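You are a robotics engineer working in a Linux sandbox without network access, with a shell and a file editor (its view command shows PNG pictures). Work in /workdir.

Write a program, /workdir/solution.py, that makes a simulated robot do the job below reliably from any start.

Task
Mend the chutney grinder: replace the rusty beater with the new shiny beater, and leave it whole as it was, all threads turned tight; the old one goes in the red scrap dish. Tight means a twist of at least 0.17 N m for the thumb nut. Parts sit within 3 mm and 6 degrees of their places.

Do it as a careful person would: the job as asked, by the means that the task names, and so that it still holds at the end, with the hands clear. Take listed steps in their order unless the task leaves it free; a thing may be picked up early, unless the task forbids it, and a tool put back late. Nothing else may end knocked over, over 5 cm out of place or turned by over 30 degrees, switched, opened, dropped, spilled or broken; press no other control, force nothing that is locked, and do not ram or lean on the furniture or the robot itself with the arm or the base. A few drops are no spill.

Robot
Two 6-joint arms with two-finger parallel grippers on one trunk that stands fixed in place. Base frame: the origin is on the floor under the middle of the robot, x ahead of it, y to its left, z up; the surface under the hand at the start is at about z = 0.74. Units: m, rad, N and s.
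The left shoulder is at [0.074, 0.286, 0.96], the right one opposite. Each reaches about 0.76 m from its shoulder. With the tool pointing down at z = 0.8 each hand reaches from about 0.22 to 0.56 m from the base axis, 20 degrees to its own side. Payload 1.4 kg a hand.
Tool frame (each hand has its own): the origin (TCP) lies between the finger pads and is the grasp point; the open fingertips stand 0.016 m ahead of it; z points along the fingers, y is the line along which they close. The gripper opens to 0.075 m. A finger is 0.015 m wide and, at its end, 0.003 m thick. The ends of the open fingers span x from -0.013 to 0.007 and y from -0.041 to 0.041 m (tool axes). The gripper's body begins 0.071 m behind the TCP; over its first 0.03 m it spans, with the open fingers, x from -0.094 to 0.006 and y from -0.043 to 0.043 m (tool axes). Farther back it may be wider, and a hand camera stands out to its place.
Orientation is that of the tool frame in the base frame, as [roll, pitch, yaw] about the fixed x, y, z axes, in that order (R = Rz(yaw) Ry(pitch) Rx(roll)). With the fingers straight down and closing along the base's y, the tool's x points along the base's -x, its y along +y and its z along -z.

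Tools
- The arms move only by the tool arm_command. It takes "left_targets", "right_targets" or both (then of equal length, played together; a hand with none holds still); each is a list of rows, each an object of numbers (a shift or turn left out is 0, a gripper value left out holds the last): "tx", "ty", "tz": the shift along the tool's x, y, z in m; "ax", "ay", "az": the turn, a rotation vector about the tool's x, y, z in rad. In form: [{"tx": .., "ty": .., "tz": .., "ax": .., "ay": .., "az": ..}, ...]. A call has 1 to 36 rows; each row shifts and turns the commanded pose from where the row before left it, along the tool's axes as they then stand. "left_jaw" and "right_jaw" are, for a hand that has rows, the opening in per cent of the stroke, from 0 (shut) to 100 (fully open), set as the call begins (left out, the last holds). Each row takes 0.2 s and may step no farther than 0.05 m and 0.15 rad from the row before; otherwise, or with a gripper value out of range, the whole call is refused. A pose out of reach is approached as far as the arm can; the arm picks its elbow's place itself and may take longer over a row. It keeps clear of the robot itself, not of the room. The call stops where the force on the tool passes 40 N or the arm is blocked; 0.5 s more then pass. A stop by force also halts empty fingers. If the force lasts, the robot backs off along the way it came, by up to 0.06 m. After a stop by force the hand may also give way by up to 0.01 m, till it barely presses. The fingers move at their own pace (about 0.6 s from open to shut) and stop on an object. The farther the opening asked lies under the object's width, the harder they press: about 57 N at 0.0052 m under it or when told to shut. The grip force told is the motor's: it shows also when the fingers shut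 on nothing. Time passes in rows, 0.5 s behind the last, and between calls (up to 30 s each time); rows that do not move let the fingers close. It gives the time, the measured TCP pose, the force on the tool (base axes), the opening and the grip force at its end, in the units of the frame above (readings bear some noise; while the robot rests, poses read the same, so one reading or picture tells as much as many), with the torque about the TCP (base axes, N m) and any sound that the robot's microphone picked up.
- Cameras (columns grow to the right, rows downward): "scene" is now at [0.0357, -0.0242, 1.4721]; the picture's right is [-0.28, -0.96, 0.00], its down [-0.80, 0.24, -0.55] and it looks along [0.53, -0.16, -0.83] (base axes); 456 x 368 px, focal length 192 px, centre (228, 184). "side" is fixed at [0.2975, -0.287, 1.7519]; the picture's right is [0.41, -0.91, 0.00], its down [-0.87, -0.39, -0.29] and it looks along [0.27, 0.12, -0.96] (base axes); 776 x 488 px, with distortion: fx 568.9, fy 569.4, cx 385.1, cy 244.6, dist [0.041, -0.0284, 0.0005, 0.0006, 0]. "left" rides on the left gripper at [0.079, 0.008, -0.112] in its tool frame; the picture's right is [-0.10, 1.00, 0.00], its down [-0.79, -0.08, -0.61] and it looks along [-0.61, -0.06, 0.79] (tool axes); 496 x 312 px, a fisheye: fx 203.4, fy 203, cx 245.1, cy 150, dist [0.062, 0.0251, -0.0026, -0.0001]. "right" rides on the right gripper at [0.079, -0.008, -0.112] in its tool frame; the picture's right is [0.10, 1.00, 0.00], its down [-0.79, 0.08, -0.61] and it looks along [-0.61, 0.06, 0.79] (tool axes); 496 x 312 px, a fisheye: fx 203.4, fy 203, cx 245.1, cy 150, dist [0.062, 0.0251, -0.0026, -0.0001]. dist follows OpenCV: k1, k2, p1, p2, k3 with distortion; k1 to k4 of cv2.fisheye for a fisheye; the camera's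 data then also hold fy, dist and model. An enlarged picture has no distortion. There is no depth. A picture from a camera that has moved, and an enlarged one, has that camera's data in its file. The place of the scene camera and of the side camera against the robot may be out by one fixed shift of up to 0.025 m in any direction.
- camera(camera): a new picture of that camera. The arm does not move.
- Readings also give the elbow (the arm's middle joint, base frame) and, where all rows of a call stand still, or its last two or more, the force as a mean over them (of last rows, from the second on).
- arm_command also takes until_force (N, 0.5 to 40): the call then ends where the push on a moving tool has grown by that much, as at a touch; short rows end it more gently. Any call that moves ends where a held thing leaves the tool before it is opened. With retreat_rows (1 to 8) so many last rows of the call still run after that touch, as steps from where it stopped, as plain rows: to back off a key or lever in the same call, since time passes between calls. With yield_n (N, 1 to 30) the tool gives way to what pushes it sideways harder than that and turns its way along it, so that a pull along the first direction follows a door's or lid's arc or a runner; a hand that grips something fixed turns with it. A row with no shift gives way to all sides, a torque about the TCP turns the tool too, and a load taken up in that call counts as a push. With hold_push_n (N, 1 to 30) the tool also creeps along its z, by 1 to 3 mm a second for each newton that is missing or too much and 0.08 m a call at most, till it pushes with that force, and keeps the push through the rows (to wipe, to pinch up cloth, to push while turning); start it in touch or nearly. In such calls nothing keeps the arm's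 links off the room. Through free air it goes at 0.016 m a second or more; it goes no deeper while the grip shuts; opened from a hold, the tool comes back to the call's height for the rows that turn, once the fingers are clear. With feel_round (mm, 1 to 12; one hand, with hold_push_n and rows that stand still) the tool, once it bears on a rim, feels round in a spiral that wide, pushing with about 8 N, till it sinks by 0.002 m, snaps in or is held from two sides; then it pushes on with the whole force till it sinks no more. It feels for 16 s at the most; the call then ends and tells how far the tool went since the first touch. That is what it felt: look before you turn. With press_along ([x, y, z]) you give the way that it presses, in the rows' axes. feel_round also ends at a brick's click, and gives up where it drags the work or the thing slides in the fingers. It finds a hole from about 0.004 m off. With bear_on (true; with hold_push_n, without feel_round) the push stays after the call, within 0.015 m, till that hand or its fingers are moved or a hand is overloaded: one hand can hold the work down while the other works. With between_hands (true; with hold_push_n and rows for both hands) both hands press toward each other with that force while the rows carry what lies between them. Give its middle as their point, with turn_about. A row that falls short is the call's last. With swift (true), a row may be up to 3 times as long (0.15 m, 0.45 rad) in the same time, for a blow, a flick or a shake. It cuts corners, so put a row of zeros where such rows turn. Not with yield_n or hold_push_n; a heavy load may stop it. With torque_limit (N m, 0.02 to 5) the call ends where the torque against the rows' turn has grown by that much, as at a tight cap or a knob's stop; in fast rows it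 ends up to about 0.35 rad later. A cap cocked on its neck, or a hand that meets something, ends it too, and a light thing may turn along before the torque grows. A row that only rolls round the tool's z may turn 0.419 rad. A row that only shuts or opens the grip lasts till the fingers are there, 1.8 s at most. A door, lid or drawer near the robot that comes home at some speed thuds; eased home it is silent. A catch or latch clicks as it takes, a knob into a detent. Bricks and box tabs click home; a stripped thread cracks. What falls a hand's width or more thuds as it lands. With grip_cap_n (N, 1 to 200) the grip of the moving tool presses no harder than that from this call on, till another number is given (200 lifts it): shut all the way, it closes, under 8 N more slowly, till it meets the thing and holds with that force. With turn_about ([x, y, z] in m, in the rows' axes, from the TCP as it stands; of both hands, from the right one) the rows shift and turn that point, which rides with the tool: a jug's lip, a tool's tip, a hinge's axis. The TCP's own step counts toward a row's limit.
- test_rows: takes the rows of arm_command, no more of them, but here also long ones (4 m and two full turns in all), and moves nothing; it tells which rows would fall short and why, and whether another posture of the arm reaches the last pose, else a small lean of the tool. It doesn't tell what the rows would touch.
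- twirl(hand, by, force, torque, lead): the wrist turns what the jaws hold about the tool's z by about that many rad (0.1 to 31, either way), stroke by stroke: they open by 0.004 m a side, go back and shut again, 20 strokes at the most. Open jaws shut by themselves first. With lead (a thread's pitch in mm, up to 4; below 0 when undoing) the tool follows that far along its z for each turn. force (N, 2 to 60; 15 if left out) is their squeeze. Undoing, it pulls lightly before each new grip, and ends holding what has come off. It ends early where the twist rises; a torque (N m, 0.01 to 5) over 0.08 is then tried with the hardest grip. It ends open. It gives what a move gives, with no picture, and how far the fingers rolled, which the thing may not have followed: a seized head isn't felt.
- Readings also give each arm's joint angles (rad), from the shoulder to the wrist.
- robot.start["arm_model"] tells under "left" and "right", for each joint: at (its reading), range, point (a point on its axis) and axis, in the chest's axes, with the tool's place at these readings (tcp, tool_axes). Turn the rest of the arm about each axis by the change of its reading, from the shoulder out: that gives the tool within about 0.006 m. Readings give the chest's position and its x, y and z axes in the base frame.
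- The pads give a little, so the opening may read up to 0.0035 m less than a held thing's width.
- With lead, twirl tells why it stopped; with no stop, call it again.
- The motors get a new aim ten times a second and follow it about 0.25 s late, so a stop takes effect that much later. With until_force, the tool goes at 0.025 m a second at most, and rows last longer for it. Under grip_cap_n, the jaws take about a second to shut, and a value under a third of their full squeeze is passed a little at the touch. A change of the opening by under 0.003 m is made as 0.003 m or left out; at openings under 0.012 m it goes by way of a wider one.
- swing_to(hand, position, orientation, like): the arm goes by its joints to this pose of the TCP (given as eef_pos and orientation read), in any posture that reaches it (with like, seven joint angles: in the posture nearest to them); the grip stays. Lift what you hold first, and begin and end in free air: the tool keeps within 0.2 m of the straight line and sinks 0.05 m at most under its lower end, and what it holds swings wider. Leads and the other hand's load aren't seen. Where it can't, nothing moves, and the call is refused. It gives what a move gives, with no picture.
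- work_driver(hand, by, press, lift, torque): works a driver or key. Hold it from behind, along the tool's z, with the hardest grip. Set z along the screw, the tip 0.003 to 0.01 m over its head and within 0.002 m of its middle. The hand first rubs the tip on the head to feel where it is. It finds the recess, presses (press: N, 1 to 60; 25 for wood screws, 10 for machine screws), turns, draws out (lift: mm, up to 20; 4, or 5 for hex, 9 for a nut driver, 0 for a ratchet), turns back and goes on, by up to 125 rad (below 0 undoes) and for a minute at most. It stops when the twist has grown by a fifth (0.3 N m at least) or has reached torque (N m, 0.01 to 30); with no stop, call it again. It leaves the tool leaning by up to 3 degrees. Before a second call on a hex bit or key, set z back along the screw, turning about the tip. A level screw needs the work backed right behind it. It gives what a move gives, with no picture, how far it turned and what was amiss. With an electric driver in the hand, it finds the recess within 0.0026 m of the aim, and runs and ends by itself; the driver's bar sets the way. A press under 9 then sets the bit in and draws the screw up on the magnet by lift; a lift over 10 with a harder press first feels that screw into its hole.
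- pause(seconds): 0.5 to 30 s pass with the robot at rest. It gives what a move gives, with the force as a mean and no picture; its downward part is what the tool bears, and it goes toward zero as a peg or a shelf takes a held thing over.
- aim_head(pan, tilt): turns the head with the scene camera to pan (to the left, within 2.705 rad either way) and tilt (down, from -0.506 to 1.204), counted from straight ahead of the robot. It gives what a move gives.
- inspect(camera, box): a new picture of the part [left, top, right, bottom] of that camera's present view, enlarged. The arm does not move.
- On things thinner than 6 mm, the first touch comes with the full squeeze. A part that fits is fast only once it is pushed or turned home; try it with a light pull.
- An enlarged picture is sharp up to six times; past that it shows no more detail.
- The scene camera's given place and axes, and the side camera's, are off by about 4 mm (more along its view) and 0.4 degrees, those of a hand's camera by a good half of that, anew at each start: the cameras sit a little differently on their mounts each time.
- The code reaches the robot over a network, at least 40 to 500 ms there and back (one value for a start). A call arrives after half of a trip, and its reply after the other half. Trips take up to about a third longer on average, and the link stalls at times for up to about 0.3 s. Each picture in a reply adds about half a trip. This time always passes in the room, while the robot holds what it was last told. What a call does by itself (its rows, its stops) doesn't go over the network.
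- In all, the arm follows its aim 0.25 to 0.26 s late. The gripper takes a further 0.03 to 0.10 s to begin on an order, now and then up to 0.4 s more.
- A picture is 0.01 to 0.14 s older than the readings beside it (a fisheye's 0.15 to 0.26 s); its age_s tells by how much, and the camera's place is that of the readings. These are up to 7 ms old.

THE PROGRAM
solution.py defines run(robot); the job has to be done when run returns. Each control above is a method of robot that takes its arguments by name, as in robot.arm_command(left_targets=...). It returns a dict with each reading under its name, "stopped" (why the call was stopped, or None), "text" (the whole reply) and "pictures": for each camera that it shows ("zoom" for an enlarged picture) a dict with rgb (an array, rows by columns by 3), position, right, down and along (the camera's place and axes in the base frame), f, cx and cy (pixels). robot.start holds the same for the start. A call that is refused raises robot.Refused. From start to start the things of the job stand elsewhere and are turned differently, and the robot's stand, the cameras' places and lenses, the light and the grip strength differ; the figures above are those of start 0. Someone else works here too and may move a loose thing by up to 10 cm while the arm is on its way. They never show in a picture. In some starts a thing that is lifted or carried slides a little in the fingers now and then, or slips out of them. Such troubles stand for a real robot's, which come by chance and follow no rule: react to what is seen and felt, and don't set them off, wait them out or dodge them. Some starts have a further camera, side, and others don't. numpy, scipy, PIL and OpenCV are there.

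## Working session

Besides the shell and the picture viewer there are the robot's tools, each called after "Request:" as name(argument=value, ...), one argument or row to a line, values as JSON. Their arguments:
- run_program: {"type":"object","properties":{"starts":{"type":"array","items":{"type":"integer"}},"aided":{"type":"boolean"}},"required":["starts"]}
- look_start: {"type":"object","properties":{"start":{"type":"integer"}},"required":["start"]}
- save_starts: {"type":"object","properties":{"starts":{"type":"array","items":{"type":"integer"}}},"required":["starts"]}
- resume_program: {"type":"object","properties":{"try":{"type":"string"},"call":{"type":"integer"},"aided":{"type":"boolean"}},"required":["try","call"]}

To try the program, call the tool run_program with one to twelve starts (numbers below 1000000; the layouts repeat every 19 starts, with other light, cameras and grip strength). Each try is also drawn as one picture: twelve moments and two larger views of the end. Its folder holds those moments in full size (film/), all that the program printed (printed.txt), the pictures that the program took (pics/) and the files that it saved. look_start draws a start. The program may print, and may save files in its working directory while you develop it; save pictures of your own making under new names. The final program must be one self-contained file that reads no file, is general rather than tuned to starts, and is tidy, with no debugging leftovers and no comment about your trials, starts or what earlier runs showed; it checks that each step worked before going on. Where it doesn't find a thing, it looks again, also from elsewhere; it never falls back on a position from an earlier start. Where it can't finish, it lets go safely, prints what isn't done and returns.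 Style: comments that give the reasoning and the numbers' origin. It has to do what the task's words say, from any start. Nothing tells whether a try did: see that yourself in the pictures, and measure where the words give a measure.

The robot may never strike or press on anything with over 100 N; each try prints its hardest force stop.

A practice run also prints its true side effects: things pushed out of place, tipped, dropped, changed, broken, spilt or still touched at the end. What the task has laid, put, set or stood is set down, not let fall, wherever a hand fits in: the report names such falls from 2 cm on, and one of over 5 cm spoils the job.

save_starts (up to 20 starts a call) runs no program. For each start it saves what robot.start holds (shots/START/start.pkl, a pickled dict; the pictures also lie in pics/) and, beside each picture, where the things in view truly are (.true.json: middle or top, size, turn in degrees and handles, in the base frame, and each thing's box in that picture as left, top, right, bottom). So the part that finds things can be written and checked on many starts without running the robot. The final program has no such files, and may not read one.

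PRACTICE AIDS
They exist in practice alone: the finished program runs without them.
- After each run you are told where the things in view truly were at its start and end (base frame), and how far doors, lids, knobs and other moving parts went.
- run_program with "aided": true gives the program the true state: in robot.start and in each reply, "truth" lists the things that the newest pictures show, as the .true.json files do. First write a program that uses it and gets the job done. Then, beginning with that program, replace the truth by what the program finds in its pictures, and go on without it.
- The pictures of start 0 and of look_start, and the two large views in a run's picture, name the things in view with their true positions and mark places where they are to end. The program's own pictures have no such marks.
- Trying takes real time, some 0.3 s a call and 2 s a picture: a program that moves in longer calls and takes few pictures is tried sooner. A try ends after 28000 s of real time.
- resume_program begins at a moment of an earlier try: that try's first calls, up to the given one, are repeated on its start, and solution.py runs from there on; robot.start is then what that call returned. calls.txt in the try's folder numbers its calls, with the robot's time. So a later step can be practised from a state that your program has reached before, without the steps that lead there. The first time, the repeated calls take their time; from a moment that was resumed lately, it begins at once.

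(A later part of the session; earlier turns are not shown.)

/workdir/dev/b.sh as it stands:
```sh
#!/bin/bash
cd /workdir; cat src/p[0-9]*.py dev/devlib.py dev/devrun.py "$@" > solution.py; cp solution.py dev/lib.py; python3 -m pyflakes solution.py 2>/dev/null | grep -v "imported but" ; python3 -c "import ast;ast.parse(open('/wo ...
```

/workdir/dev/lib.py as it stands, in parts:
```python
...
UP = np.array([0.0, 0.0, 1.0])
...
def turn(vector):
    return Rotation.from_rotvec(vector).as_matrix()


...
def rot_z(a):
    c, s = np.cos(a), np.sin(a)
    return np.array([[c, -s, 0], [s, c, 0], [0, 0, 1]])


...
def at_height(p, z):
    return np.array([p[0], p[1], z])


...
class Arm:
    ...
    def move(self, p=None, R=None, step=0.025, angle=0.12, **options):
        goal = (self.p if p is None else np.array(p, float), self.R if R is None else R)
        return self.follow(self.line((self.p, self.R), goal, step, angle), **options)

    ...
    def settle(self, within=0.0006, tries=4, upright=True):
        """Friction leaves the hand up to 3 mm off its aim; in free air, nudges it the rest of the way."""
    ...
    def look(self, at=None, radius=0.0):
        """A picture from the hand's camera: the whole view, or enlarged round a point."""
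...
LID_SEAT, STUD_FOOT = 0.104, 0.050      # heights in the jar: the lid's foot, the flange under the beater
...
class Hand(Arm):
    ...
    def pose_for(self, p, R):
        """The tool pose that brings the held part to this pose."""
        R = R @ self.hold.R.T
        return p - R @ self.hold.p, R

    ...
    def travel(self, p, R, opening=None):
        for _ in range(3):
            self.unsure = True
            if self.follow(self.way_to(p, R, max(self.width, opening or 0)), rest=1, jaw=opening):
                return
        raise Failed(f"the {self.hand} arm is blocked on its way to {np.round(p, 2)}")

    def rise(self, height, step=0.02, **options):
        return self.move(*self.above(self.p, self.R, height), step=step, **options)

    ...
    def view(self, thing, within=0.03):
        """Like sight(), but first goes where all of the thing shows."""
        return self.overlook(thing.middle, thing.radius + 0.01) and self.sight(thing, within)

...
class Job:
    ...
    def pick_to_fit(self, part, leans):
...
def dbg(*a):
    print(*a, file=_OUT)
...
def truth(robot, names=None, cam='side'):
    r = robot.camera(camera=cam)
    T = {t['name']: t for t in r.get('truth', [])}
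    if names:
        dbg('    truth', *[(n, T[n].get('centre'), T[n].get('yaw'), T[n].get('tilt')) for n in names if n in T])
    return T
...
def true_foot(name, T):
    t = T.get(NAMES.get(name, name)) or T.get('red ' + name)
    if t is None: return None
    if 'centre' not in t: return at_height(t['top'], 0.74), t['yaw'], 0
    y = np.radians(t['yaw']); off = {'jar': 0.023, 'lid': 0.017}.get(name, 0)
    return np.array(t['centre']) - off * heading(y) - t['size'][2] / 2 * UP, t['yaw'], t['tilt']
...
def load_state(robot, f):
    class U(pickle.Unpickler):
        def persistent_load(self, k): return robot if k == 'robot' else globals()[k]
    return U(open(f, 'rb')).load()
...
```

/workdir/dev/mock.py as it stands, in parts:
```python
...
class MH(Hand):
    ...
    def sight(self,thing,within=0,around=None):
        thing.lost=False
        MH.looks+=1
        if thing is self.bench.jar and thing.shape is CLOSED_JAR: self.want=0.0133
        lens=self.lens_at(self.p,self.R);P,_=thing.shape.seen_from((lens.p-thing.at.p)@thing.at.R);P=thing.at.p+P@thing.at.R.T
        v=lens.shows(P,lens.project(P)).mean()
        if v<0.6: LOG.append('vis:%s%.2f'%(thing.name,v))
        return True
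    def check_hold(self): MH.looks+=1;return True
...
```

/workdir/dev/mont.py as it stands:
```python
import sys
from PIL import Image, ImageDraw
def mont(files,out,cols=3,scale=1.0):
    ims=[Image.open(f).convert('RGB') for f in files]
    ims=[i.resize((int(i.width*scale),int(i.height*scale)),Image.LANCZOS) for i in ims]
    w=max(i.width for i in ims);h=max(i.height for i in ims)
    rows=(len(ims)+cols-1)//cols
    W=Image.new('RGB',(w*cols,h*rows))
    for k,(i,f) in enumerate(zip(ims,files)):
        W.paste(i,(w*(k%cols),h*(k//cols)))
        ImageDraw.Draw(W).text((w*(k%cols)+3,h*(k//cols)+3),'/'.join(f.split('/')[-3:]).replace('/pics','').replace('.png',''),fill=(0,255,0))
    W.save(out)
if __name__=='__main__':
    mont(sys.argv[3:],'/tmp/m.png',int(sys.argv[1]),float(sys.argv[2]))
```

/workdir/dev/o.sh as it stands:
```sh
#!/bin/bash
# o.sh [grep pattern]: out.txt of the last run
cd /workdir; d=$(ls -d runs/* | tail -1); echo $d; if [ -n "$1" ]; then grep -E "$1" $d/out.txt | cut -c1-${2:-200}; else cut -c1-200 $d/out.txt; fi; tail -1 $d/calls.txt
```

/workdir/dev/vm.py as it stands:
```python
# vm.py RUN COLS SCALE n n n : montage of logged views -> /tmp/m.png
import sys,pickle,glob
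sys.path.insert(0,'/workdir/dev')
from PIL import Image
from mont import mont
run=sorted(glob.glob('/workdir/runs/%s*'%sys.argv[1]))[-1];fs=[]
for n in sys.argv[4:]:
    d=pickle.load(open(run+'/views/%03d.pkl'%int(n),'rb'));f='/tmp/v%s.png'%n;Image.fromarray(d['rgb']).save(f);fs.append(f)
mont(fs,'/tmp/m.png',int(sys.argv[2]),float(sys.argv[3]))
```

```bash
cd /workdir; dev/o.sh '^(S|STEP|calib|ERR|jar|twist|DONE)' 170 | sed 's/fit \[\([0-9.]*\),[^]]*\]/fit \1/'
```

```text
runs/037_start5
STEP 0 look round t0.0 cpu 0
calibration left 2290 [-0.    1.01 -0.32  0.56 -1.01 -2.95] [-0.0028  0.0003  0.0008  0.0021  0.001  -0.0001]
calibration right 3114 [-0.    0.97 -0.67 -4.24 -1.35  0.69] [-0.0005  0.0026 -0.0017  0.002   0.002  -0.0008]
S r v- tray [ 0.4008 -0.3449  0.7408] y1 t1.0 fit 1.0 dguess  dtrue [  2.8 -11.9   0.8] y-89 t0
S r v- jar [0.3818 0.0034 0.7436] y-73 t1.9 fit 0.66 dguess  dtrue [-6.1  0.5  4.1] y-1 t0
S r v- jar [ 0.3844 -0.0081  0.7425] y-73 t1.6 fit 0.64 dguess  dtrue [ -3.5 -11.    3. ] y-1 t0
S r v- jar [ 0.3847 -0.0075  0.7401] y-73 t0.4 fit 0.64 dguess  dtrue [ -3.2 -10.4   0.6] y-1 t0
S r v- tray [ 0.4009 -0.3449  0.7392] y1 t0.0 fit 1.0 dguess  dtrue [  2.9 -11.9  -0.8] y-89 t0
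S r v- scrap dish [ 0.6185 -0.3035  0.738 ] y-1 t0.1 fit 0.93 dguess  dtrue [ 6.5 -8.5 -2. ] y-89 t0
STEP 1 lay the shiny beater ready t69.6 cpu 45
S r v- shiny beater [ 0.576  -0.1449  0.74  ] y100 t0.0 fit 0.25 dguess  dtrue [-2.  -7.9  0. ] y-2 t0
S r v25 shiny beater [ 0.5797 -0.1434  0.7393] y102 t0.5 fit 0.76 dguess [ 3.7  1.5 -0.7] dtrue [ 1.7 -6.4 -0.7] y0 t0
S r v26 shiny beater [ 0.5786 -0.145   0.7403] y102 t0.6 fit 0.74 dguess [-1.1 -1.6  1. ] dtrue [ 0.6 -8.   0.3] y0 t0
S r v27 shiny beater* [ 0.4388 -0.2856  0.7693] y92 t0.4 fit [0.7] dguess [ 1.  -0.7 -0.5] dtrue [ 0.8 -9.6 -1.7] y1 t1
STEP 2 bring the jar between the hands t124.6 cpu 49
jar move right False 3.141592653589793 0.25 [ 0.3847 -0.0075  0.    ] -1.2694020611967343 -> [ 0.41 -0.09  0.  ] -3.961897402027128
S r v28 jar [ 0.3854 -0.0065  0.741 ] y-71 t0.6 fit 0.75 dguess [0.8 1.  1. ] dtrue [-2.5 -9.4  1.5] y1 t0
S r v29 jar [ 0.4134 -0.0925  0.7443] y133 t0.2 fit 0.75 dguess [ 1.6 -1.9  4.3] dtrue [-1.3 -8.7  4.8] y0 t0
STEP 3 hold the jar t148.5 cpu 53
S l v30 jar [ 0.4109 -0.0863  0.7413] y132 t0.4 fit 0.82 dguess [-2.6  6.2 -3. ] dtrue [-3.8 -2.5  1.8] y-1 t0
STEP 4 take off the lid t170.0 cpu 55
S r v31 jar [ 0.4122 -0.0912  0.7407] y133 t0.6 fit 0.7 dguess [ 1.3 -4.9 -0.6] dtrue [-2.5 -8.4  1.2] y0 t0
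S r v32 lid [ 0.4154 -0.0977  0.8412] y-66 t0.1 fit 0.56 dguess [ 3.2 -6.5 -3.5] dtrue [ -0.2 -14.3  -2.8] y-19 t0
S r v33 lid [ 0.4114 -0.088   0.8351] y135 t0.1 fit 0.52 dguess [-4.   9.7 -6.1] dtrue [-4.2 -4.5 -8.9] y2 t0
S r v34 lid [ 0.4115 -0.09    0.8349] y133 t0.1 fit 0.5 dguess [ 0.1 -2.  -0.1] dtrue [-4.1 -6.6 -9.1] y0 t0
S r v35 lid* [ 0.4033 -0.3863  0.7727] y166 t4.8 fit [0.72] dguess [ 2.4 -0.8  3.7] dtrue [ 1.9 -9.9 -5.3] y1 t0
STEP 5 take off the thumb nut t211.2 cpu 59
S r v36 thumb nut [ 0.414  -0.091   0.8175] y-3 t0.2 fit 0.81 dguess [ 1.8  0.1 -1.2] dtrue [-2.  -8.  -0.5] y44 t0
S r v37 thumb nut [ 0.4155 -0.0918  0.8194] y-2 t0.6 fit 0.68 dguess [ 1.5 -0.7 -0.2] dtrue [-0.5 -8.8 -0.6] y-17 t0
S r v38 thumb nut [ 0.4149 -0.0904  0.8216] y-0 t0.6 fit 0.66 dguess [-0.5  1.4  0.1] dtrue [-1.1 -7.4 -0.4] y-78 t0
S r v39 thumb nut [ 0.4162 -0.0883  0.8241] y3 t0.2 fit 0.71 dguess [1.2 2.1 0.4] dtrue [-0.8 -6.3  0.1] y39 t0
S r v40 thumb nut* [ 0.3144 -0.2772  0.7698] y79 t0.8 fit [0.7] dguess [-0.4 -0.5 -0.4] dtrue [  0.4 -11.2  -1.2] y89 t0
STEP 6 take off the collar t416.1 cpu 60
S r v41 collar [ 0.4165 -0.0894  0.8063] y-0 t0.2 fit 0.62 dguess [ 2.5  1.6 -1.2] dtrue [-1.5 -8.4 -1.7] y46 t0
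S r v42 collar* [ 0.3605 -0.276   0.7705] y-15 t0.8 fit [0.73] dguess [ 1.2 -0.1  0.2] dtrue [  1.5 -10.   -2.5] y46 t0
STEP 7 put the rusty beater in the scrap dish t439.7 cpu 61
S r v43 rusty beater [ 0.4173 -0.0879  0.7863] y134 t0.5 fit 0.56 dguess [ 0.8  1.5 -2. ] dtrue [-0.7 -6.9 -3.7] y1 t0
S r v44 scrap dish [ 0.621  -0.3049  0.7428] y-1 t0.0 fit 0.85 dguess [ 2.5 -1.4  2.8] dtrue [ 9.  -9.9  2.8] y-89 t0
S r v45 rusty beater* [ 0.6186 -0.3051  0.7725] y90 t3.8 fit [0.68] dguess [-0.9 -0.5  2.5] dtrue [ 4.6 -9.1  1.5] y1 t4
STEP 8 fit the shiny beater t465.9 cpu 62
S r v46 shiny beater [ 0.438  -0.2843  0.7428] y92 t0.3 fit 0.8 dguess [ 0.9  0.1 -1.2] dtrue [ 2.  -8.3 -1.2] y1 t0
S r v47 shiny beater* [ 0.4027 -0.0775  0.8618] y136 t0.1 fit [0.7] dguess [-0.4 -0.9 -0.5] dtrue [-1.3 -8.5 -1.2] y1 t0
S r v48 stud [ 0.4175 -0.0888  0.7869] y1 t0.8 fit 0.82 dguess [ 0.2 -0.9  0.6] dtrue 
STEP 9 fit the collar t493.6 cpu 63
S r v49 collar [ 0.3579 -0.2752  0.7421] y-0 t0.0 fit 0.87 dguess [-1.4  1.4 -1.9] dtrue [ 0.9 -9.2 -1.9] y61 t0
S r v50 collar* [ 0.4091 -0.0742  0.8634] y1 t0.1 fit [0.72] dguess [ 0.7 -0.2 -0.5] dtrue [-0.9 -8.2 -1.6] y61 t1
S r v51 shiny beater [ 0.4173 -0.0893  0.7885] y136 t0.8 fit 0.62 dguess [-0.2 -0.5  1.6] dtrue [-0.7 -8.3 -1.5] y1 t0
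STEP 10 screw on the thumb nut t520.2 cpu 64
S r v52 thumb nut [ 0.3245 -0.2807  0.7421] y-7 t0.5 fit 0.79 dguess [ 9.4 -4.4 -1.9] dtrue [-43.5   7.3  -1.9] y4 t0
S r v53 thumb nut [ 0.3088 -0.2677  0.7395] y0 t0.0 fit 0.2 dguess [-15.6  13.   -2.6] dtrue [-59.2  20.3  -4.5] y11 t0
S r v54 thumb nut [ 0.3663 -0.2984  0.7376] y1 t0.1 fit 0.39 dguess [ 41.8 -17.7  -4.5] dtrue [ -1.7 -10.4  -6.4] y12 t0
S r v55 thumb nut [ 0.3678 -0.2973  0.7442] y-0 t0.0 fit 0.74 dguess [ 43.3 -16.6   2.1] dtrue [-0.2 -9.3  0.2] y11 t0
S r v56 thumb nut [ 0.3684 -0.2992  0.7432] y0 t0.1 fit 0.86 dguess [ 0.6 -1.8 -1. ] dtrue [  0.4 -11.2  -0.8] y11 t0
S r v57 thumb nut [ 0.3692 -0.2988  0.7438] y-4 t0.6 fit 0.76 dguess [0.8 0.4 0.6] dtrue [  1.2 -10.8  -0.2] y7 t0
S r v58 thumb nut* [ 0.3995 -0.0852  0.8617] y-11 t0.7 fit [0.79] dguess [ 0.  -0.2 -0.9] dtrue [ -1.5 -10.2  -1.3] y4 t1
S r v59 collar [ 0.4164 -0.0912  0.8071] y-1 t0.1 fit 0.77 dguess [-1.  -1.9  2.3] dtrue [ -0.6 -10.2  -0.9] y59 t0
S r v60 thumb nut [ 0.4125 -0.0922  0.8249] y-5 t0.7 fit 0.67 dguess [-3.9 -1.   2.4] dtrue [-2.5 -8.2 -0.1] y-18 t0
S r v61 thumb nut [ 0.413  -0.0921  0.8228] y-5 t0.8 fit 0.68 dguess [0.5 0.1 0. ] dtrue [-2.  -8.1 -0.2] y43 t0
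S r v62 thumb nut [ 0.4129 -0.0921  0.8211] y-6 t0.9 fit 0.69 dguess [-0.   0.1  0.4] dtrue [-2.1 -8.1  0.1] y-75 t0
S r v63 thumb nut [ 0.4139 -0.0913  0.8197] y3 t0.8 fit 0.7 dguess [1.  0.8 0.7] dtrue [-1.1 -8.3  0.7] y-1 t0
STEP 11 tighten the thumb nut t751.1 cpu 66
twist 0.43 0.04
STEP 12 shut the lid t768.7 cpu 66
S r v64 lid [ 0.4007 -0.3847  0.7447] y166 t0.2 fit 0.91 dguess [-0.3  0.2  0.7] dtrue [ 2.3 -9.3  0.7] y1 t0
S r v65 lid* [ 0.4193 -0.0884  0.8748] y134 t6.9 fit [0.74] dguess [ 0.4 -0.7 -0.1] dtrue [ 0.7 -6.9  0.8] y1 t7
S r v66 lid* [ 0.4205 -0.0894  0.8712] y133 t6.8 fit [0.74] dguess [ 1.1 -0.4  0.2] dtrue [ 0.9 -7.9  1.2] y0 t7
S r v67 lid* [ 0.421  -0.0888  0.8729] y133 t6.4 fit [0.74] dguess [ 0.5 -0.5  0.1] dtrue [ 1.6 -8.1  0.9] y1 t6
ERROR Traceback (most recent call last):
461 852.8 s arm_command
```

```bash
cd /workdir && awk '/^STEP 12/,0' runs/037_start5/out.txt | cut -c1-210 | head -50
```

```text
STEP 12 shut the lid t768.7 cpu 66
  . r t769.7 n1 {'swing': 1} [ 0.414  -0.0918  0.8843] e [ 0.1 -0.5 -0.8] [-0.2  0.2  0.5] F [7.1 4.9 0.3] T [-0.03  0.02  0.02] w 0.0389 g 0.1 
  . r t775.1 n24 {'jaw': 39.07} [ 0.4003 -0.3854  0.8237] e [-0.7 -0.4  1.7] [-0.  -0.1  0.2] F [-0.4 -0.5  1.6] T [0.02 0.02 0.04] w 0.0295 g 0.1 
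  view 64 r
S r v64 lid [ 0.4007 -0.3847  0.7447] y166 t0.2 fit [0.91, 0.91, 0.91, 0.91, 0.86, 0.86, 0.83] dguess [-0.3  0.2  0.7] dtrue [ 2.3 -9.3  0.7] y1 t0
  . r t776.9 n1  [ 0.3991 -0.3852  0.7992] e [-1.6 -0.5  1.5] [-0.  -0.1  0.3] F [-0.4 -0.2  1.6] T [ 0.01  0.03 -0.02] w 0.0295 g 0.1 
  . r t778.2 n4  [ 0.4001 -0.3854  0.7834] e [-0.6 -0.7  0.7] [-0.  -0.1  0.3] F [ 0.2 -0.7  2.3] T [0.02 0.05 0.04] w 0.0295 g 0.1 
  . r t779.2 n2  [ 0.3999 -0.3843  0.7822] e [-0.8  0.4 -0.5] [0.1 0.2 0.3] F [-2.3  0.1  1.1] T [0.   0.03 0.02] w 0.0295 g 0.0 
  . r t780.2 n2  [ 0.4    -0.3843  0.7822] e [-0.7  0.4 -0.5] [0.1 0.2 0.3] F [-2.8  0.4  1.4] T [-0.01 -0.01  0.  ] w 0.0295 g 0.0 
  . r t781.2 n2  [ 0.401  -0.3855  0.7827] e [ 0.3 -0.8  0.1] [-0.   0.   0.3] F [-3.1  0.2  0.4] T [-0.02 -0.03  0.01] w 0.0295 g 0.0 
  . r t782.5 n3 {'jaw': 0.0} [ 0.4017 -0.3852  0.7828] e [ 1.  -0.5  0.1] [ 0.  -0.1  0. ] F [-1.9  0.5  1.2] T [-0.05 -0.02  0.03] w 0.013 g 57.9 
  . r t783.7 n3  [ 0.4035 -0.3848  0.7994] e [ 2.8 -0.1 -3.2] [ 0.  -0.   0.1] F [-0.2  0.3 -2.6] T [-0.01 -0.03  0.03] w 0.013 g 57.9 
  . r t784.8 n1 {'swing': 1} [ 0.401  -0.3849  0.801 ] e [ 0.3 -0.2 -1.7] [ 0.  -0.1  0. ] F [ 5.1 -0.4 -1.3] T [-0.04 -0.03  0.  ] w 0.013 g 57.8 
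  . r t789.9 n23  [ 0.4162 -0.0915  0.9127] e [-1.5 -0.2  2.3] [-0.2 -0.1  0.5] F [0.8 0.  1.4] T [-0.03  0.06  0.02] w 0.013 g 57.9 
  view 65 r
S r v65 lid* [ 0.4193 -0.0884  0.8748] y134 t6.9 fit [0.74] dguess [ 0.4 -0.7 -0.1] dtrue [ 0.7 -6.9  0.8] y1 t7
  . r t790.8 n1  [ 0.4166 -0.0906  0.9082] e [-1.1 -0.1  2.8] [0.3 0.3 0.3] F [ 0.9 -0.3  1.7] T [-0.02 -0.01  0.02] w 0.013 g 57.9 
  . r t791.8 n2  [ 0.4169 -0.0908  0.9057] e [-0.8 -0.3  0.3] [0.3 0.3 0.3] F [ 0.3 -0.7  1.1] T [-0.01  0.    0.02] w 0.013 g 57.9 
  . r t793.2 n4  [ 0.417  -0.0912  0.8888] e [-0.7 -0.7  0.5] [0.3 0.3 0.2] F [2.4 1.  4.1] T [-0.23  0.06  0.06] w 0.013 g 57.8 
  . r t795.0 n6  [ 0.4159 -0.0935  0.8896] e [5.5 3.9 1.3] [ 0.9 -1.2  0. ] F [5.  3.  5.6] T [-0.3   0.1   0.02] w 0.013 g 57.7 
  . r t798.4 n14  [ 0.4182 -0.0905  0.8868] e [4.2 3.5 7.3] [ 1.7 -1.4  0.2] F [-4.6 -1.8 12.3] T [-0.12 -0.69 -0.06] w 0.013 g 58.3 
  . r t799.9 n5  [ 0.4186 -0.0892  0.886 ] e [ 1.7  2.1 10.1] [ 1.2 -0.8  0.3] F [-3.4 -2.7 17.3] T [-0.2  -0.88 -0.05] w 0.013 g 58.2 
  . r t801.3 n4  [ 0.418  -0.089   0.8852] e [ 1.1  2.3 12.4] [ 1.2 -1.   0.3] F [-0.9 -1.  21.4] T [-0.21 -1.13 -0.07] w 0.013 g 58.3 
  . r t802.7 n4  [ 0.4182 -0.0891  0.8843] e [ 1.2  2.2 14.5] [ 1.3 -0.9  0.3] F [-3.4 -2.9 23.9] T [-0.13 -1.15 -0.07] w 0.013 g 57.8 
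  . r t804.0 n4  [ 0.4163 -0.0899  0.8819] e [-0.7  1.4 15. ] [ 1.1 -0.6  0.3] F [-1.6 -2.2 25.7] T [-0.09 -1.18 -0.1 ] w 0.013 g 58.2 
  . r t805.4 n4  [ 0.4159 -0.0905  0.8794] e [-1.   0.7 15.5] [ 1.2 -0.5  0.3] F [-1.6 -2.1 26.2] T [-0.07 -1.2  -0.1 ] w 0.013 g 58.0 
  . r t806.8 n4  [ 0.4153 -0.0905  0.878 ] e [-1.6  0.7 17.1] [ 1.2 -0.6  0.3] F [-1.  -2.2 29.5] T [-0.05 -1.31 -0.1 ] w 0.013 g 58.4 
  . r t809.2 n9  [ 0.4156 -0.0907  0.9014] e [-1.3  0.5 -2.4] [0.4 0.2 0.3] F [-0.2  0.2 -2.5] T [ 0.05 -0.01  0.06] w 0.013 g 57.8 
  . r t810.0 n1 {'swing': 1} [ 0.4164 -0.0906  0.9029] e [-0.6  0.7 -1. ] [ 0.4 -0.   0.3] F [-0.2 -0.4 -1.7] T [0.04 0.   0.03] w 0.013 g 57.9 
  . r t811.8 n6  [ 0.4169 -0.0919  0.9087] e [-0.8 -1.4 -1.6] [-0.4  0.3 -0.2] F [ 3.8  1.5 -0.2] T [-0.05  0.02 -0.03] w 0.013 g 57.4 
  view 66 r
S r v66 lid* [ 0.4205 -0.0894  0.8712] y133 t6.8 fit [0.74] dguess [ 1.1 -0.4  0.2] dtrue [ 0.9 -7.9  1.2] y0 t7
  . r t812.6 n1  [ 0.4173 -0.0917  0.9057] e [-0.4 -1.1  0.2] [-0.4 -0.3 -0.3] F [-5.9 -2.1 -1.9] T [-0.04 -0.1  -0.05] w 0.013 g 57.8 
  . r t813.6 n2  [ 0.4185 -0.0907  0.9057] e [ 0.7 -0.1  0.3] [-0.3 -0.3 -0.3] F [-4.5 -1.8 -0.6] T [-0.05 -0.02 -0.02] w 0.013 g 58.2 
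  . r t815.0 n4  [ 0.4177 -0.091   0.8887] e [-0.1 -0.4  0.2] [-0.5 -0.1 -0.4] F [3.2 1.2 2.4] T [-0.22  0.08  0.03] w 0.013 g 58.1 
  . r t816.8 n6  [ 0.4161 -0.0932  0.8901] e [5.6 4.2 1.6] [ 0.5 -1.3 -0.5] F [4.9 2.4 3.2] T [-0.18  0.04 -0.01] w 0.013 g 57.6 
  . r t820.1 n14  [ 0.4174 -0.0891  0.8868] e [3.3 4.9 7.3] [ 1.1 -1.5  0.1] F [-3.6 -2.7  9.4] T [-0.08 -0.53  0.  ] w 0.013 g 58.0 
  . r t821.7 n5  [ 0.4185 -0.0884  0.8867] e [ 1.4  2.9 10.8] [ 0.7 -1.1  0.2] F [-3.  -3.4 14. ] T [-0.08 -0.66 -0.05] w 0.013 g 58.1 
  . r t823.1 n4  [ 0.4183 -0.0882  0.8859] e [ 1.2  3.1 12.9] [ 0.6 -1.   0.2] F [-0.3 -2.1 19.3] T [-0.06 -0.85 -0.1 ] w 0.013 g 57.6 
  . r t824.5 n4  [ 0.4181 -0.0885  0.885 ] e [ 1.1  2.8 15. ] [ 0.7 -1.2  0.2] F [-1.9 -3.  23.3] T [-0.13 -1.07 -0.16] w 0.013 g 58.3 
  . r t825.8 n4  [ 0.4169 -0.0894  0.883 ] e [-0.1  1.9 16.1] [ 0.7 -0.8  0.1] F [-2.1 -2.1 25.2] T [-0.26 -1.2  -0.16] w 0.013 g 57.9 
  . r t827.2 n4  [ 0.4167 -0.0895  0.8809] e [-0.4  1.8 17. ] [ 0.6 -0.8  0.1] F [-1.5 -1.9 26.5] T [-0.23 -1.27 -0.15] w 0.013 g 57.9 
  . r t828.6 n4  [ 0.416  -0.0898  0.8787] e [-1.   1.4 17.8] [ 0.7 -0.8 -0. ] F [-1.  -2.6 28.6] T [-0.08 -1.31 -0.16] w 0.013 g 58.2 
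  . r t831.0 n9  [ 0.4159 -0.0893  0.9023] e [-1.1  1.9 -1.7] [0.2 0.1 0.1] F [-3.  -1.5 -1.4] T [0.02 0.   0.01] w 0.013 g 58.0 
  . r t831.7 n1 {'swing': 1} [ 0.4171 -0.0903  0.9034] e [ 0.   1.  -0.5] [ 0.3 -0.  -0.1] F [3.  2.1 0.1] T [ 0.03  0.05 -0.01] w 0.013 g 58.0 
  . r t833.5 n6  [ 0.4179 -0.0911  0.9108] e [ 0.1 -0.6  0.3] [-0.5  0.1 -0.2] F [1.1 0.7 1.1] T [-0.06  0.02  0.  ] w 0.013 g 58.0 
  view 67 r
S r v67 lid* [ 0.421  -0.0888  0.8729] y133 t6.4 fit [0.74] dguess [ 0.5 -0.5  0.1] dtrue [ 1.6 -8.1  0.9] y1 t6
  . r t834.4 n1  [ 0.4179 -0.0916  0.9061] e [ 0.1 -1.1  0.6] [-0.6 -0.2 -0.5] F [0.4 0.5 1.4] T [-0.04  0.04 -0.05] w 0.013 g 57.6 
  . r t835.4 n2  [ 0.4175 -0.0911  0.9058] e [-0.3 -0.5  0.3] [-0.6 -0.2 -0.3] F [ 0.9 -0.5  1.1] T [-0.09  0.03 -0.02] w 0.013 g 58.3 
```

```bash
cd /workdir && cat dev/e10.py; ls runs | sed -n '25,40p' | tr '\n' ' '; cut -c1-220 runs/029*/out.txt | tail -32; grep -n "768\.[0-9] s" runs/037_start5/calls.txt
```

```text
def run(robot):
    L,R=resume_arms(robot,'/workdir/runs/008_start5/cal.pkl','017_start5')
    tr(robot,'chutney jar lid','chutney jar')
    resync(R,np.array([0.3870,-0.0688,0.882]),R.R);R.settle();R.grip(0.02);R.grip(0,grip_cap_n=20);R.grip(0,grip_cap_n=200);tr(robot,'chutney jar lid','chutney jar')
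    for k in range(20):
        R.move(R.p+0.001*UP,rest=2);tr(robot,'chutney jar lid','chutney jar')
        if 'heard' in R.reply['text']+L.reply['text']: break
021_start5 022_start5 023_start5 024_start5 025_start5 026_start5 027_start5 028_start5 029_start5 030_start5 031_start5 032_start18 033_start5 034_start5 035_start5 036_start5   . r t801.3 n1  [ 0.3967 -0.0749  0.9115] e [ 5.6  2.4 -0.9] [-1.1 -2.9  0.7] F [ -9.7  -4.9 -11.4] T [ 0.   -0.77  0.21] w 0.0133 g 58.0 
  . r t802.2 n2  [ 0.3961 -0.0752  0.9102] e [ 5.1  2.2 -2.3] [-0.8 -2.7  0.6] F [ 2.1  3.3 -7.8] T [-0.01 -0.62  0.17] w 0.0133 g 58.1 
  . r t803.2 n2  [ 0.3959 -0.0755  0.9097] e [ 4.9  1.9 -2.8] [-0.7 -2.6  0.4] F [ 2.9  4.5 -8.9] T [-0.14 -0.62  0.12] w 0.0133 g 58.1 
  . r t804.2 n2  [ 0.3962 -0.0764  0.9096] e [ 5.1  1.  -2.9] [-0.6 -2.5  0.3] F [ 3.2  5.3 -8.1] T [-0.24 -0.7   0.12] w 0.0133 g 57.2 
  . r t805.2 n2  [ 0.3962 -0.0765  0.9097] e [ 5.1  0.9 -2.8] [-0.6 -2.5  0.3] F [ 2.7  5.5 -9.5] T [-0.15 -0.67  0.13] w 0.0133 g 58.2 
  . r t806.5 n4  [ 0.3925 -0.0748  0.8973] e [1.4 2.5 2.8] [ 1.  -1.4  0. ] F [ 4.9  2.7 -4.9] T [0.41 0.04 0.08] w 0.0133 g 58.1 
   T lid [0.381, -0.054, 0.875] y135 t5; | hand
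  . r t808.4 n6  [ 0.3962 -0.0706  0.8971] e [-2.  -0.3  2.7] [ 0.6 -0.8  1. ] F [-7.7 -4.1 -8.1] T [ 0.4  -0.39  0.21] w 0.0133 g 58.0 
   T lid [0.384, -0.051, 0.876] y136 t5; jar [0.379, -0.053, 0.807] y137 t5; | hand
  . r t810.1 n5  [ 0.3935 -0.0718  0.894 ] e [-3.4 -0.2  2.4] [ 0.6 -0.1  0.4] F [ 5.3  3.1 -4.4] T [0.37 0.09 0.06] w 0.0133 g 57.6 
   T lid [0.381, -0.051, 0.872] y135 t4; jar [0.378, -0.051, 0.804] y136 t4; | hand
  . r t811.8 n5  [ 0.3906 -0.0731  0.8914] e [-5.2 -0.4  2.8] [ 0.3  0.2 -0.1] F [ 6.   3.1 -4.4] T [ 0.16  0.16 -0.02] w 0.0133 g 57.7 
   T lid [0.379, -0.052, 0.87] y134 t3; jar [0.376, -0.051, 0.801] y136 t3; | hand
  . r t813.5 n5  [ 0.3887 -0.0738  0.8879] e [-6.  -0.   2.3] [ 0.1  0.5 -0.5] F [ 4.4  2.7 -4.8] T [ 0.08  0.29 -0.07] w 0.0133 g 58.1 
   T lid [0.376, -0.053, 0.867] y134 t2; jar [0.374, -0.05, 0.798] y135 t2; | hand
  . r t815.1 n5  [ 0.387  -0.075   0.8866] e [-4.8  1.7  3.6] [ 0.6  0.1 -0.8] F [ 5.8  4.5 -1.9] T [-0.04  0.29 -0.07] w 0.0133 g 58.0 
   T lid [0.375, -0.053, 0.866] y133 t2; jar [0.373, -0.05, 0.797] y134 t2; | hand
  . r t816.6 n4  [ 0.387  -0.075   0.8861] e [-4.8  1.7  6.1] [ 0.6  0.1 -0.9] F [6.4 4.4 3.8] T [-0.21  0.22 -0.1 ] w 0.0133 g 57.9 
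   T lid [0.375, -0.053, 0.866] y133 t2; jar [0.373, -0.05, 0.797] y134 t2; | hand
  . r t818.1 n4  [ 0.3868 -0.0751  0.8856] e [-5.   1.6  8.6] [ 0.8 -0.  -0.9] F [3.6 2.9 5.9] T [-0.23  0.25 -0.08] w 0.0133 g 57.5 
   T lid [0.375, -0.053, 0.866] y133 t2; jar [0.373, -0.05, 0.797] y134 t2; | hand
  . r t819.6 n4  [ 0.3866 -0.075   0.8852] e [-5.2  1.6 11.2] [ 0.9 -0.1 -0.9] F [4.1 2.5 9.4] T [-0.15  0.29 -0.07] w 0.0133 g 57.4 
   T lid [0.375, -0.054, 0.866] y133 t2; jar [0.373, -0.05, 0.797] y134 t2; | hand
  . r t820.6 n2  [ 0.3867 -0.0748  0.8858] e [-5.1  1.9  7.8] [ 0.9 -0.1 -0.8] F [-2.   0.2  1.6] T [-0.11  0.23 -0.1 ] w 0.0133 g 58.0 
  . r t821.6 n2  [ 0.387  -0.0748  0.8866] e [-4.8  1.9  4.6] [ 0.8  0.1 -0.8] F [-5.3 -0.9 -4.7] T [ 0.08  0.16 -0.06] w 0.0133 g 57.8 
  . r t822.6 n2  [ 0.387  -0.0753  0.8879] e [-4.8  1.4  1.9] [ 0.6  0.1 -0.7] F [ 2.3  2.1 -7.2] T [ 0.    0.12 -0.09] w 0.0133 g 57.6 
  . r t823.7 n2  [ 0.3881 -0.0763  0.8906] e [-3.7  0.3  0.6] [ 0.2 -0.1 -0.8] F [-2.1  1.5 -7.3] T [-0.16 -0.03 -0.08] w 0.0133 g 57.6 
  . r t824.7 n2  [ 0.3883 -0.0767  0.8931] e [-3.6 -0.1 -0.9] [-0.  -0.3 -0.7] F [ 0.8  2.5 -7.7] T [-0.18 -0.02 -0.12] w 0.0133 g 57.7 
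  . r t825.9 n2  [ 0.3889 -0.0774  0.8956] e [-2.9 -0.8 -2.4] [-0.4 -0.3 -0.7] F [-0.1  3.1 -9.7] T [-0.25 -0.16 -0.06] w 0.0133 g 57.9 
  . r t826.9 n2  [ 0.3895 -0.0782  0.8986] e [-2.3 -1.5 -3.4] [-0.7 -0.6 -0.6] F [  0.2   1.9 -10.2] T [-0.31 -0.18 -0.04] w 0.0133 g 58.0 
  . r t827.9 n2  [ 0.3903 -0.0789  0.9022] e [-1.5 -2.3 -3.8] [-1.1 -0.9 -0.6] F [ -2.1   1.7 -10.6] T [-0.39 -0.23 -0.01] w 0.0133 g 57.8 
   T lid [0.379, -0.058, 0.88] y134 t4; jar [0.379, -0.058, 0.811] y135 t5; | hand
406:406 768.7 s arm_command
```

```bash
cd /workdir && python3 dev/vm.py 037 3 0.8 32 35 64 65 66 67
```

```text
(no output)
```

View /tmp/m.png

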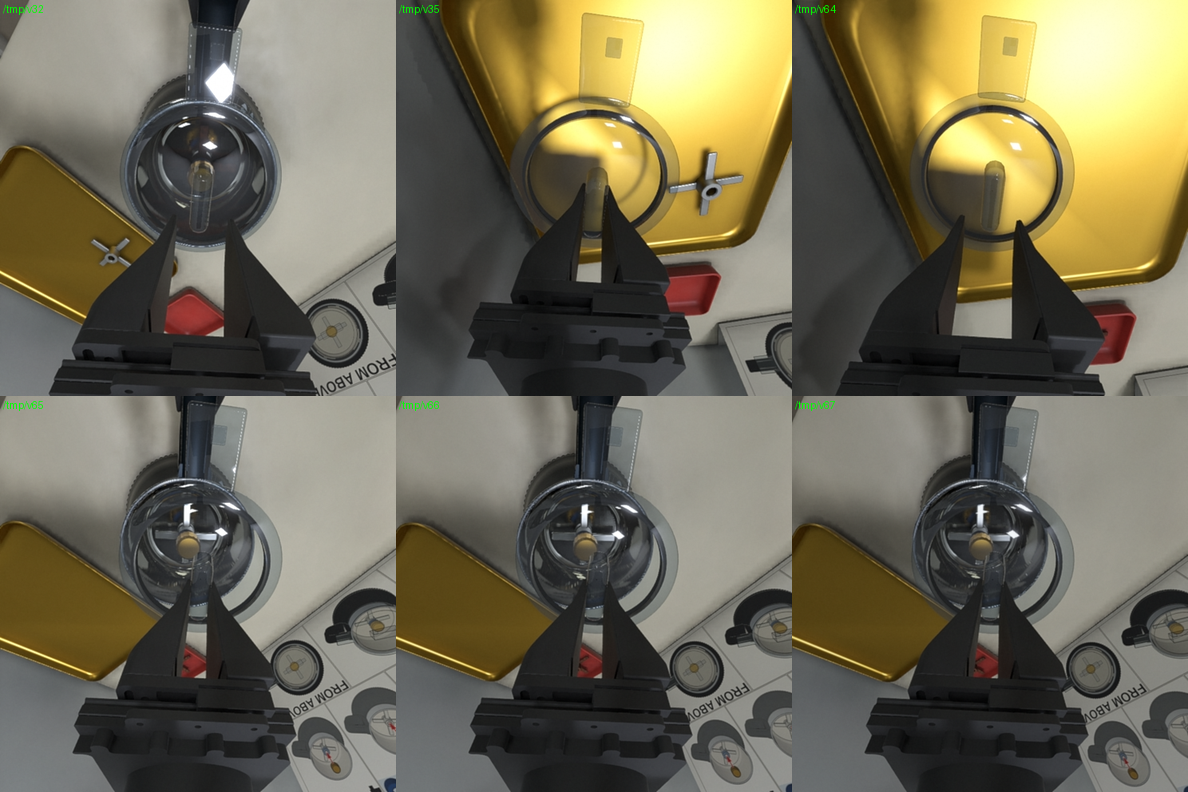

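```bash
cd /workdir && cat > dev/x1.py <<'E'
def TT(robot):
    T = truth(robot, None, 'side')
    o=[]
    for n in ('lid','jar'):
        t=true_foot(n,T); o.append('%s %s y%d t%d'%(n,t[0],t[1],t[2]) if t else n+' unseen')
    dbg('   T',*o)
def run(robot):
    t, first, job = load_state(robot, '/workdir/runs/037_start5/state_12.pkl')
    hand, bench = job.right, job.bench; lid, jar = bench.lid, bench.jar
    old=jar.at
    hand.rise(0.03); hand.sight(jar)
    hand.view(jar)
    job.pick_to_fit(lid, (0.0,))
    seat, R = jar.at.p + LID_SEAT * UP, rot_z(jar.at.yaw)
    side = R[:, 1]
    def tilted(tilt, short, up):
        edge, tip = seat + 0.056 * side, turn(np.cross(UP, side) * tilt)
        return hand.pose_for(edge + tip @ (seat - edge) - short * side + up * UP, tip @ R)
    hand.travel(*tilted(0.12, 0.006, 0.025))
    hand.check_hold()
    hand.move(*tilted(0.12, 0.006, 0.02)); hand.settle(0.001)
    hand.move(*tilted(0.12, 0.006, 0.003), step=0.005); TT(robot)
    hand.move(*tilted(0.12, -0.004, 0.003), step=0.003, rest=2); TT(robot)
    for tilt in (0.09,0.06,0.03,0.0):
        hand.move(*tilted(tilt, -0.004, 0.0006 + 0.02 * tilt), angle=0.01,rest=2); TT(robot); hand.look(seat,0.075)
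    for depth in np.arange(1, 5) * 0.003:
        if "snap" in hand.heard or not hand.move(*tilted(0, -0.002, -depth), step=0.002, rest=2):
            break
        TT(robot)
E
dev/b.sh dev/x1.py
```

```text
(no output)
```

Request:
resume_program(
  try="037_start5",
  call=406,
  aided=true,
)

```text
start 5: the program crashed; ended at 789 s after 13 calls; force stops 0; side effects: chutney jar is still touched; chutney lid is still touched; picture: runs/038_start5/film.png
truly, at the start (base frame, m): chutney jar middle [0.395, -0.019, 0.795], turned -72.0 degrees; shiny beater middle [0.578, -0.137, 0.749], turned -78.0 degrees; sealing collar middle [0.388, 0.003, 0.813], turned -72.0 degrees; thumb nut middle [0.388, 0.003, 0.827], turned -72.0 degrees; chutney jar lid middle [0.393, -0.013, 0.864], turned -72.0 degrees; rusty beater middle [0.388, 0.003, 0.799], turned -72.0 degrees; scrap dish top [0.612, -0.295, 0.744], turned -92.0 degrees; brass tray middle [0.398, -0.333, 0.748], turned -90.0 degrees; filter lid middle [0.323, 0.262, 0.753], turned -90.0 degrees; filter pot middle [0.423, 0.257, 0.775], turned -90.0 degrees; pressing disc middle [0.328, 0.362, 0.769], turned -90.0 degrees; pierced cup middle [0.423, 0.362, 0.773], turned -90.0 degrees; red scrap dish middle [0.612, -0.295, 0.751], turned -92.0 degrees
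truly, at the end (base frame, m): chutney jar middle [0.399, -0.066, 0.795], turned 133.0 degrees; shiny beater middle [0.416, -0.083, 0.799], turned -46.0 degrees; thumb nut middle [0.415, -0.083, 0.827], turned 143.0 degrees; chutney jar lid middle [0.384, -0.372, 0.779], turned 165.0 degrees; rusty beater middle [0.616, -0.297, 0.753], turned 90.0 degrees; scrap dish top [0.612, -0.295, 0.744], turned -92.0 degrees; brass tray middle [0.398, -0.333, 0.748], turned -90.0 degrees; red scrap dish middle [0.612, -0.295, 0.751], turned -92.0 degrees; filter lid middle [0.323, 0.262, 0.753], turned -90.0 degrees; filter pot middle [0.423, 0.257, 0.775], turned -90.0 degrees; pressing disc middle [0.328, 0.362, 0.769], turned -90.0 degrees; pierced cup middle [0.423, 0.362, 0.773], turned -90.0 degrees; leaflet middle [0.757, 0.009, 0.889], turned -80.0 degrees; napkin middle [0.632, 0.313, 0.758], its own corners [[0.551, 0.354, 0.741], [0.606, 0.26, 0.741], [0.758, 0.276, 0.741], [0.608, 0.364, 0.747]], 20% lying open
truly, parts that move: red gift box right inner wall turns from 90 (shut) to 0 (open) degrees: 0 at the start, 0 to 0 on the way, 0 at the end; red gift box right wall top turns from 90 (shut) to 0 (open) degrees: 0 at the start, 0 to 0 on the way, 0 at the end; red gift box right front ear turns from 90 (shut) to 0 (open) degrees: -0 at the start, -0 to -0 on the way, -0 at the end
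Traceback (most recent call last):
  File "solution.py", line 1888, in run
    hand.travel(*tilted(0.12, 0.006, 0.025))
    ~~~~~~~~~~~^^^^^^^^^^^^^^^^^^^^^^^^^^^^^
  File "solution.py", line 1170, in travel
    if self.follow(self.way_to(p, R, max(self.width, opening or 0)), rest=1, jaw=opening):
                   ~~~~~~~~~~~^^^^^^^^^^^^^^^^^^^^^^^^^^^^^^^^^^^^^
  File "solution.py", line 1164, in way_to
    raise Failed(f"the {self.hand} hand has no clear way to {np.round(p, 2)}")
<run_path>.Failed: the right hand has no clear way to [ 0.41 -0.1   0.92]
```

```bash
cd /workdir; dev/o.sh | grep -v '^  view' | sed 's/fit \[\([0-9.]*\),[^]]*\]/fit \1/' | cut -c1-170
```

```text
runs/038_start5
  . r t769.7 n2  [ 0.4011 -0.0993  0.9142] e [ 2.6  1.2 -0.9] [-0.  -0.2  0.5] F [ 5.9  3.2 -0.1] T [-0.02 -0.05  0.03] w 0.0389 g 0.0 
S r v1 jar [ 0.4107 -0.0943  0.747 ] y35 t0.5 fit 0.76 dguess [-1.4 -3.1  6.3] dtrue [ -4.  -11.5   6.5] y82 t0
  . r t772.2 n1 {'swing': 1} [ 0.3984 -0.1011  0.9137] e [-0.1 -0.6 -1.4] [-0.3  0.2  0.5] F [5.2 2.9 0.6] T [-0.06  0.    0.05] w 0.0389 g 0.0 
  . r t774.8 n10  [ 0.3286 -0.1342  0.9799] e [-0.8  1.  -0.6] [-0.   0.3  0.4] F [2.8 2.1 1.3] T [0.01 0.03 0.05] w 0.0389 g 0.1 
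S r v2 jar [ 0.4116 -0.0963  0.7442] y-1 t0.8 fit 0.72 dguess [ 0.9 -2.  -2.8] dtrue [ -3.1 -13.5   4.7] y46 t0
  . r t777.4 n1 {'swing': 1} [ 0.3286 -0.1342  0.9799] e [-0.8  1.  -0.6] [-0.   0.3  0.4] F [2.  1.9 0.2] T [0.   0.03 0.02] w 0.0389 g 0.0 
  . r t782.2 n20 {'jaw': 39.07} [ 0.3998 -0.3843  0.8233] e [-1.2  0.7  1.3] [ 0.2 -0.2 -0.2] F [-0.4  0.3  0.3] T [ 0.    0.02 -0.04] w 0.0295 g 0.1 
S r v3 lid [ 0.4003 -0.3861  0.7446] y166 t0.2 fit 0.91 dguess [-0.7 -1.1  0.6] dtrue [  1.9 -10.7   0.6] y1 t0
  . r t784.1 n1  [ 0.3998 -0.3851  0.7987] e [-0.5  1.   1.1] [ 0.2 -0.1 -0. ] F [-2.5  1.2  0.7] T [ 0.03  0.02 -0.04] w 0.0295 g 0.0 
  . r t785.4 n4  [ 0.3996 -0.3863  0.7844] e [-0.7 -0.2  1.8] [ 0.2 -0.1 -0.1] F [0.1 0.5 1.7] T [ 0.04  0.   -0.03] w 0.0295 g 0.0 
  . r t786.4 n2  [ 0.3997 -0.3857  0.7822] e [-0.6  0.3 -0.4] [ 0.2  0.  -0. ] F [-1.3  0.7  1.3] T [ 0.01  0.04 -0.01] w 0.0295 g 0.1 
  . r t787.8 n3 {'jaw': 0.0} [ 0.4    -0.3858  0.7818] e [-0.3  0.2 -0.8] [ 0.2  0.1 -0. ] F [-2.9  0.5  1.2] T [ 0.06 -0.02  0.01] w 0.0133 g 58.5 
  . r t789.0 n3  [ 0.4022 -0.3854  0.7981] e [ 1.9  0.7 -4.5] [0.1 0.  0.1] F [-0.1 -0.4 -2. ] T [ 0.03 -0.02  0.03] w 0.0133 g 58.4 
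419 789.0 s arm_command
```

```bash
cd /workdir && python3 - <<'E'
s=open('dev/x1.py').read()
s=s.replace("hand.rise(0.03); hand.sight(jar)\n    hand.view(jar)\n","hand.move(rest=1); hand.sight(bench.nut)\n")
s=s.replace("seat, R = jar.at.p + LID_SEAT * UP,","seat, R = at_height(bench.nut.at.p, jar.at.p[2] + LID_SEAT),")
open('dev/x1.py','w').write(s)
E
dev/b.sh dev/x1.py
```

```text
(no output)
```

Request:
resume_program(
  try="037_start5",
  call=406,
  aided=true,
)

```text
start 5: the program ran to its end; ended at 806 s after 36 calls; force stops 0; side effects: chutney jar is still touched; chutney lid is still touched; picture: runs/039_start5/film.png
truly, at the start (base frame, m): chutney jar middle [0.395, -0.019, 0.795], turned -72.0 degrees; shiny beater middle [0.578, -0.137, 0.749], turned -78.0 degrees; sealing collar middle [0.388, 0.003, 0.813], turned -72.0 degrees; thumb nut middle [0.388, 0.003, 0.827], turned -72.0 degrees; chutney jar lid middle [0.393, -0.013, 0.864], turned -72.0 degrees; rusty beater middle [0.388, 0.003, 0.799], turned -72.0 degrees; scrap dish top [0.612, -0.295, 0.744], turned -92.0 degrees; brass tray middle [0.398, -0.333, 0.748], turned -90.0 degrees; filter lid middle [0.323, 0.262, 0.753], turned -90.0 degrees; filter pot middle [0.423, 0.257, 0.775], turned -90.0 degrees; pressing disc middle [0.328, 0.362, 0.769], turned -90.0 degrees; pierced cup middle [0.423, 0.362, 0.773], turned -90.0 degrees; red scrap dish middle [0.612, -0.295, 0.751], turned -92.0 degrees
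truly, at the end (base frame, m): chutney jar middle [0.399, -0.066, 0.796], turned 133.0 degrees; shiny beater middle [0.415, -0.083, 0.799], turned -46.0 degrees; sealing collar middle [0.415, -0.084, 0.813], turned 118.0 degrees; thumb nut middle [0.415, -0.083, 0.827], turned 143.0 degrees; chutney jar lid middle [0.403, -0.071, 0.864], turned 133.0 degrees; rusty beater middle [0.616, -0.297, 0.753], turned 90.0 degrees; scrap dish top [0.612, -0.295, 0.744], turned -92.0 degrees; filter lid middle [0.323, 0.262, 0.753], turned -90.0 degrees; filter pot middle [0.423, 0.257, 0.775], turned -90.0 degrees; brass tray middle [0.398, -0.333, 0.748], turned -90.0 degrees; red scrap dish middle [0.612, -0.295, 0.751], turned -92.0 degrees; leaflet middle [0.757, 0.009, 0.889], turned -80.0 degrees; pierced cup middle [0.423, 0.362, 0.773], turned -90.0 degrees; napkin middle [0.632, 0.313, 0.758], its own corners [[0.551, 0.354, 0.741], [0.606, 0.26, 0.741], [0.758, 0.276, 0.741], [0.608, 0.364, 0.747]], 20% lying open
```

```bash
cd /workdir; dev/o.sh | grep -v '^  view' | sed 's/fit \[\([0-9.]*\),[^]]*\]/fit \1/' | cut -c1-170 | awk 'NR==3||NR>12'
```

```text
S r v1 thumb nut [ 0.4132 -0.0924  0.8188] y4 t0.5 fit 0.8 dguess [-1.5 -0.2  1. ] dtrue [-1.8 -9.4  0.8] y41 t0
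S r v3 lid* [ 0.4164 -0.0905  0.8775] y134 t6.7 fit [0.74] dguess [ 0.1 -0.6  0.3] dtrue [-0.2 -6.1  0.5] y1 t7
  . r t789.2 n1  [ 0.4123 -0.0916  0.9112] e [-1.2 -0.8  1.5] [-0.   0.3  0.4] F [ 3.4 -0.4  0.5] T [-0.02  0.07  0.02] w 0.013 g 58.4 
  . r t790.2 n2  [ 0.4127 -0.0908  0.9099] e [-0.8 -0.1  0.2] [-0.1  0.1  0.2] F [-0.3 -0.8  0.7] T [0.03 0.03 0.04] w 0.013 g 58.2 
  . r t791.6 n4  [ 0.4132 -0.0904  0.8921] e [-0.3  0.3 -0.6] [-0.   0.   0.3] F [ 0.6 -0.5  0.9] T [0.   0.03 0.03] w 0.013 g 58.7 
   T lid [ 0.4176 -0.0824  0.853 ] y133 t7 jar [ 0.4147 -0.0828  0.7395] y133 t0
  . r t793.5 n6  [ 0.4088 -0.0952  0.8906] e [ 2.5  2.4 -2.2] [ 0.2 -0.3 -0. ] F [4.8 3.2 0. ] T [-0.03 -0.02  0.  ] w 0.013 g 57.9 
   T lid [ 0.4126 -0.0844  0.852 ] y133 t7 jar [ 0.4147 -0.0828  0.7395] y133 t0
  . r t795.1 n5  [ 0.4091 -0.0943  0.8912] e [1.9 2.4 0.6] [ 0.6 -0.4 -0. ] F [-4.7 -1.7 -1. ] T [ 0.07 -0.04  0.02] w 0.013 g 58.0 
   T lid [ 0.4126 -0.0854  0.852 ] y133 t6 jar [ 0.4147 -0.0828  0.7395] y133 t0
  . r t797.2 n6  [ 0.4104 -0.0937  0.8884] e [2.2 2.1 0.1] [ 0.5 -0.8  0.2] F [-4.2 -2.1 -0.9] T [ 0.04 -0.05  0.01] w 0.013 g 58.1 
   T lid [ 0.4136 -0.0854  0.85  ] y133 t5 jar [ 0.4147 -0.0828  0.7395] y133 t0
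  . r t799.0 n5  [ 0.4109 -0.093   0.8875] e [1.9 2.  1.3] [ 0.6 -0.6  0.3] F [-4.  -2.5  0.4] T [0.04 0.   0.04] w 0.013 g 58.1 
   T lid [ 0.4146 -0.0854  0.849 ] y133 t3 jar [ 0.4147 -0.0828  0.7405] y133 t0
  . r t800.8 n5  [ 0.4118 -0.0911  0.885 ] e [1.8 3.  1.2] [ 0.7 -0.5  0.1] F [-4.  -2.1  1.2] T [-0.04  0.08  0.04] w 0.013 g 58.1 
   T lid [ 0.4146 -0.0834  0.847 ] y133 t1 jar [ 0.4147 -0.0828  0.7405] y133 t0
  . r t802.6 n5  [ 0.4119 -0.0908  0.8835] e [0.6 1.9 3.3] [ 0.6 -0.2  0.2] F [ 0.1 -0.9  4.6] T [-0.16  0.19  0.04] w 0.013 g 58.1 
   T lid [ 0.4146 -0.0834  0.846 ] y133 t1 jar [ 0.4147 -0.0828  0.7405] y133 t0
  . r t804.1 n4  [ 0.4121 -0.091   0.8826] e [0.7 1.7 5.4] [ 0.6 -0.2  0.2] F [-0.8 -1.   9. ] T [-0.31  0.   -0.01] w 0.013 g 58.2 
   T lid [ 0.4146 -0.0834  0.845 ] y133 t1 jar [ 0.4147 -0.0828  0.7405] y133 t0
  . r t805.6 n4  [ 0.4126 -0.0911  0.8813] e [1.2 1.7 7. ] [ 0.7 -0.3  0.1] F [ 4.   1.3 13.4] T [-0.41  0.28  0.1 ] w 0.013 g 58.3 ['heard: snap']
   T lid [ 0.4146 -0.0834  0.844 ] y133 t0 jar [ 0.4147 -0.0828  0.7405] y133 t0
442 805.6 s camera
```

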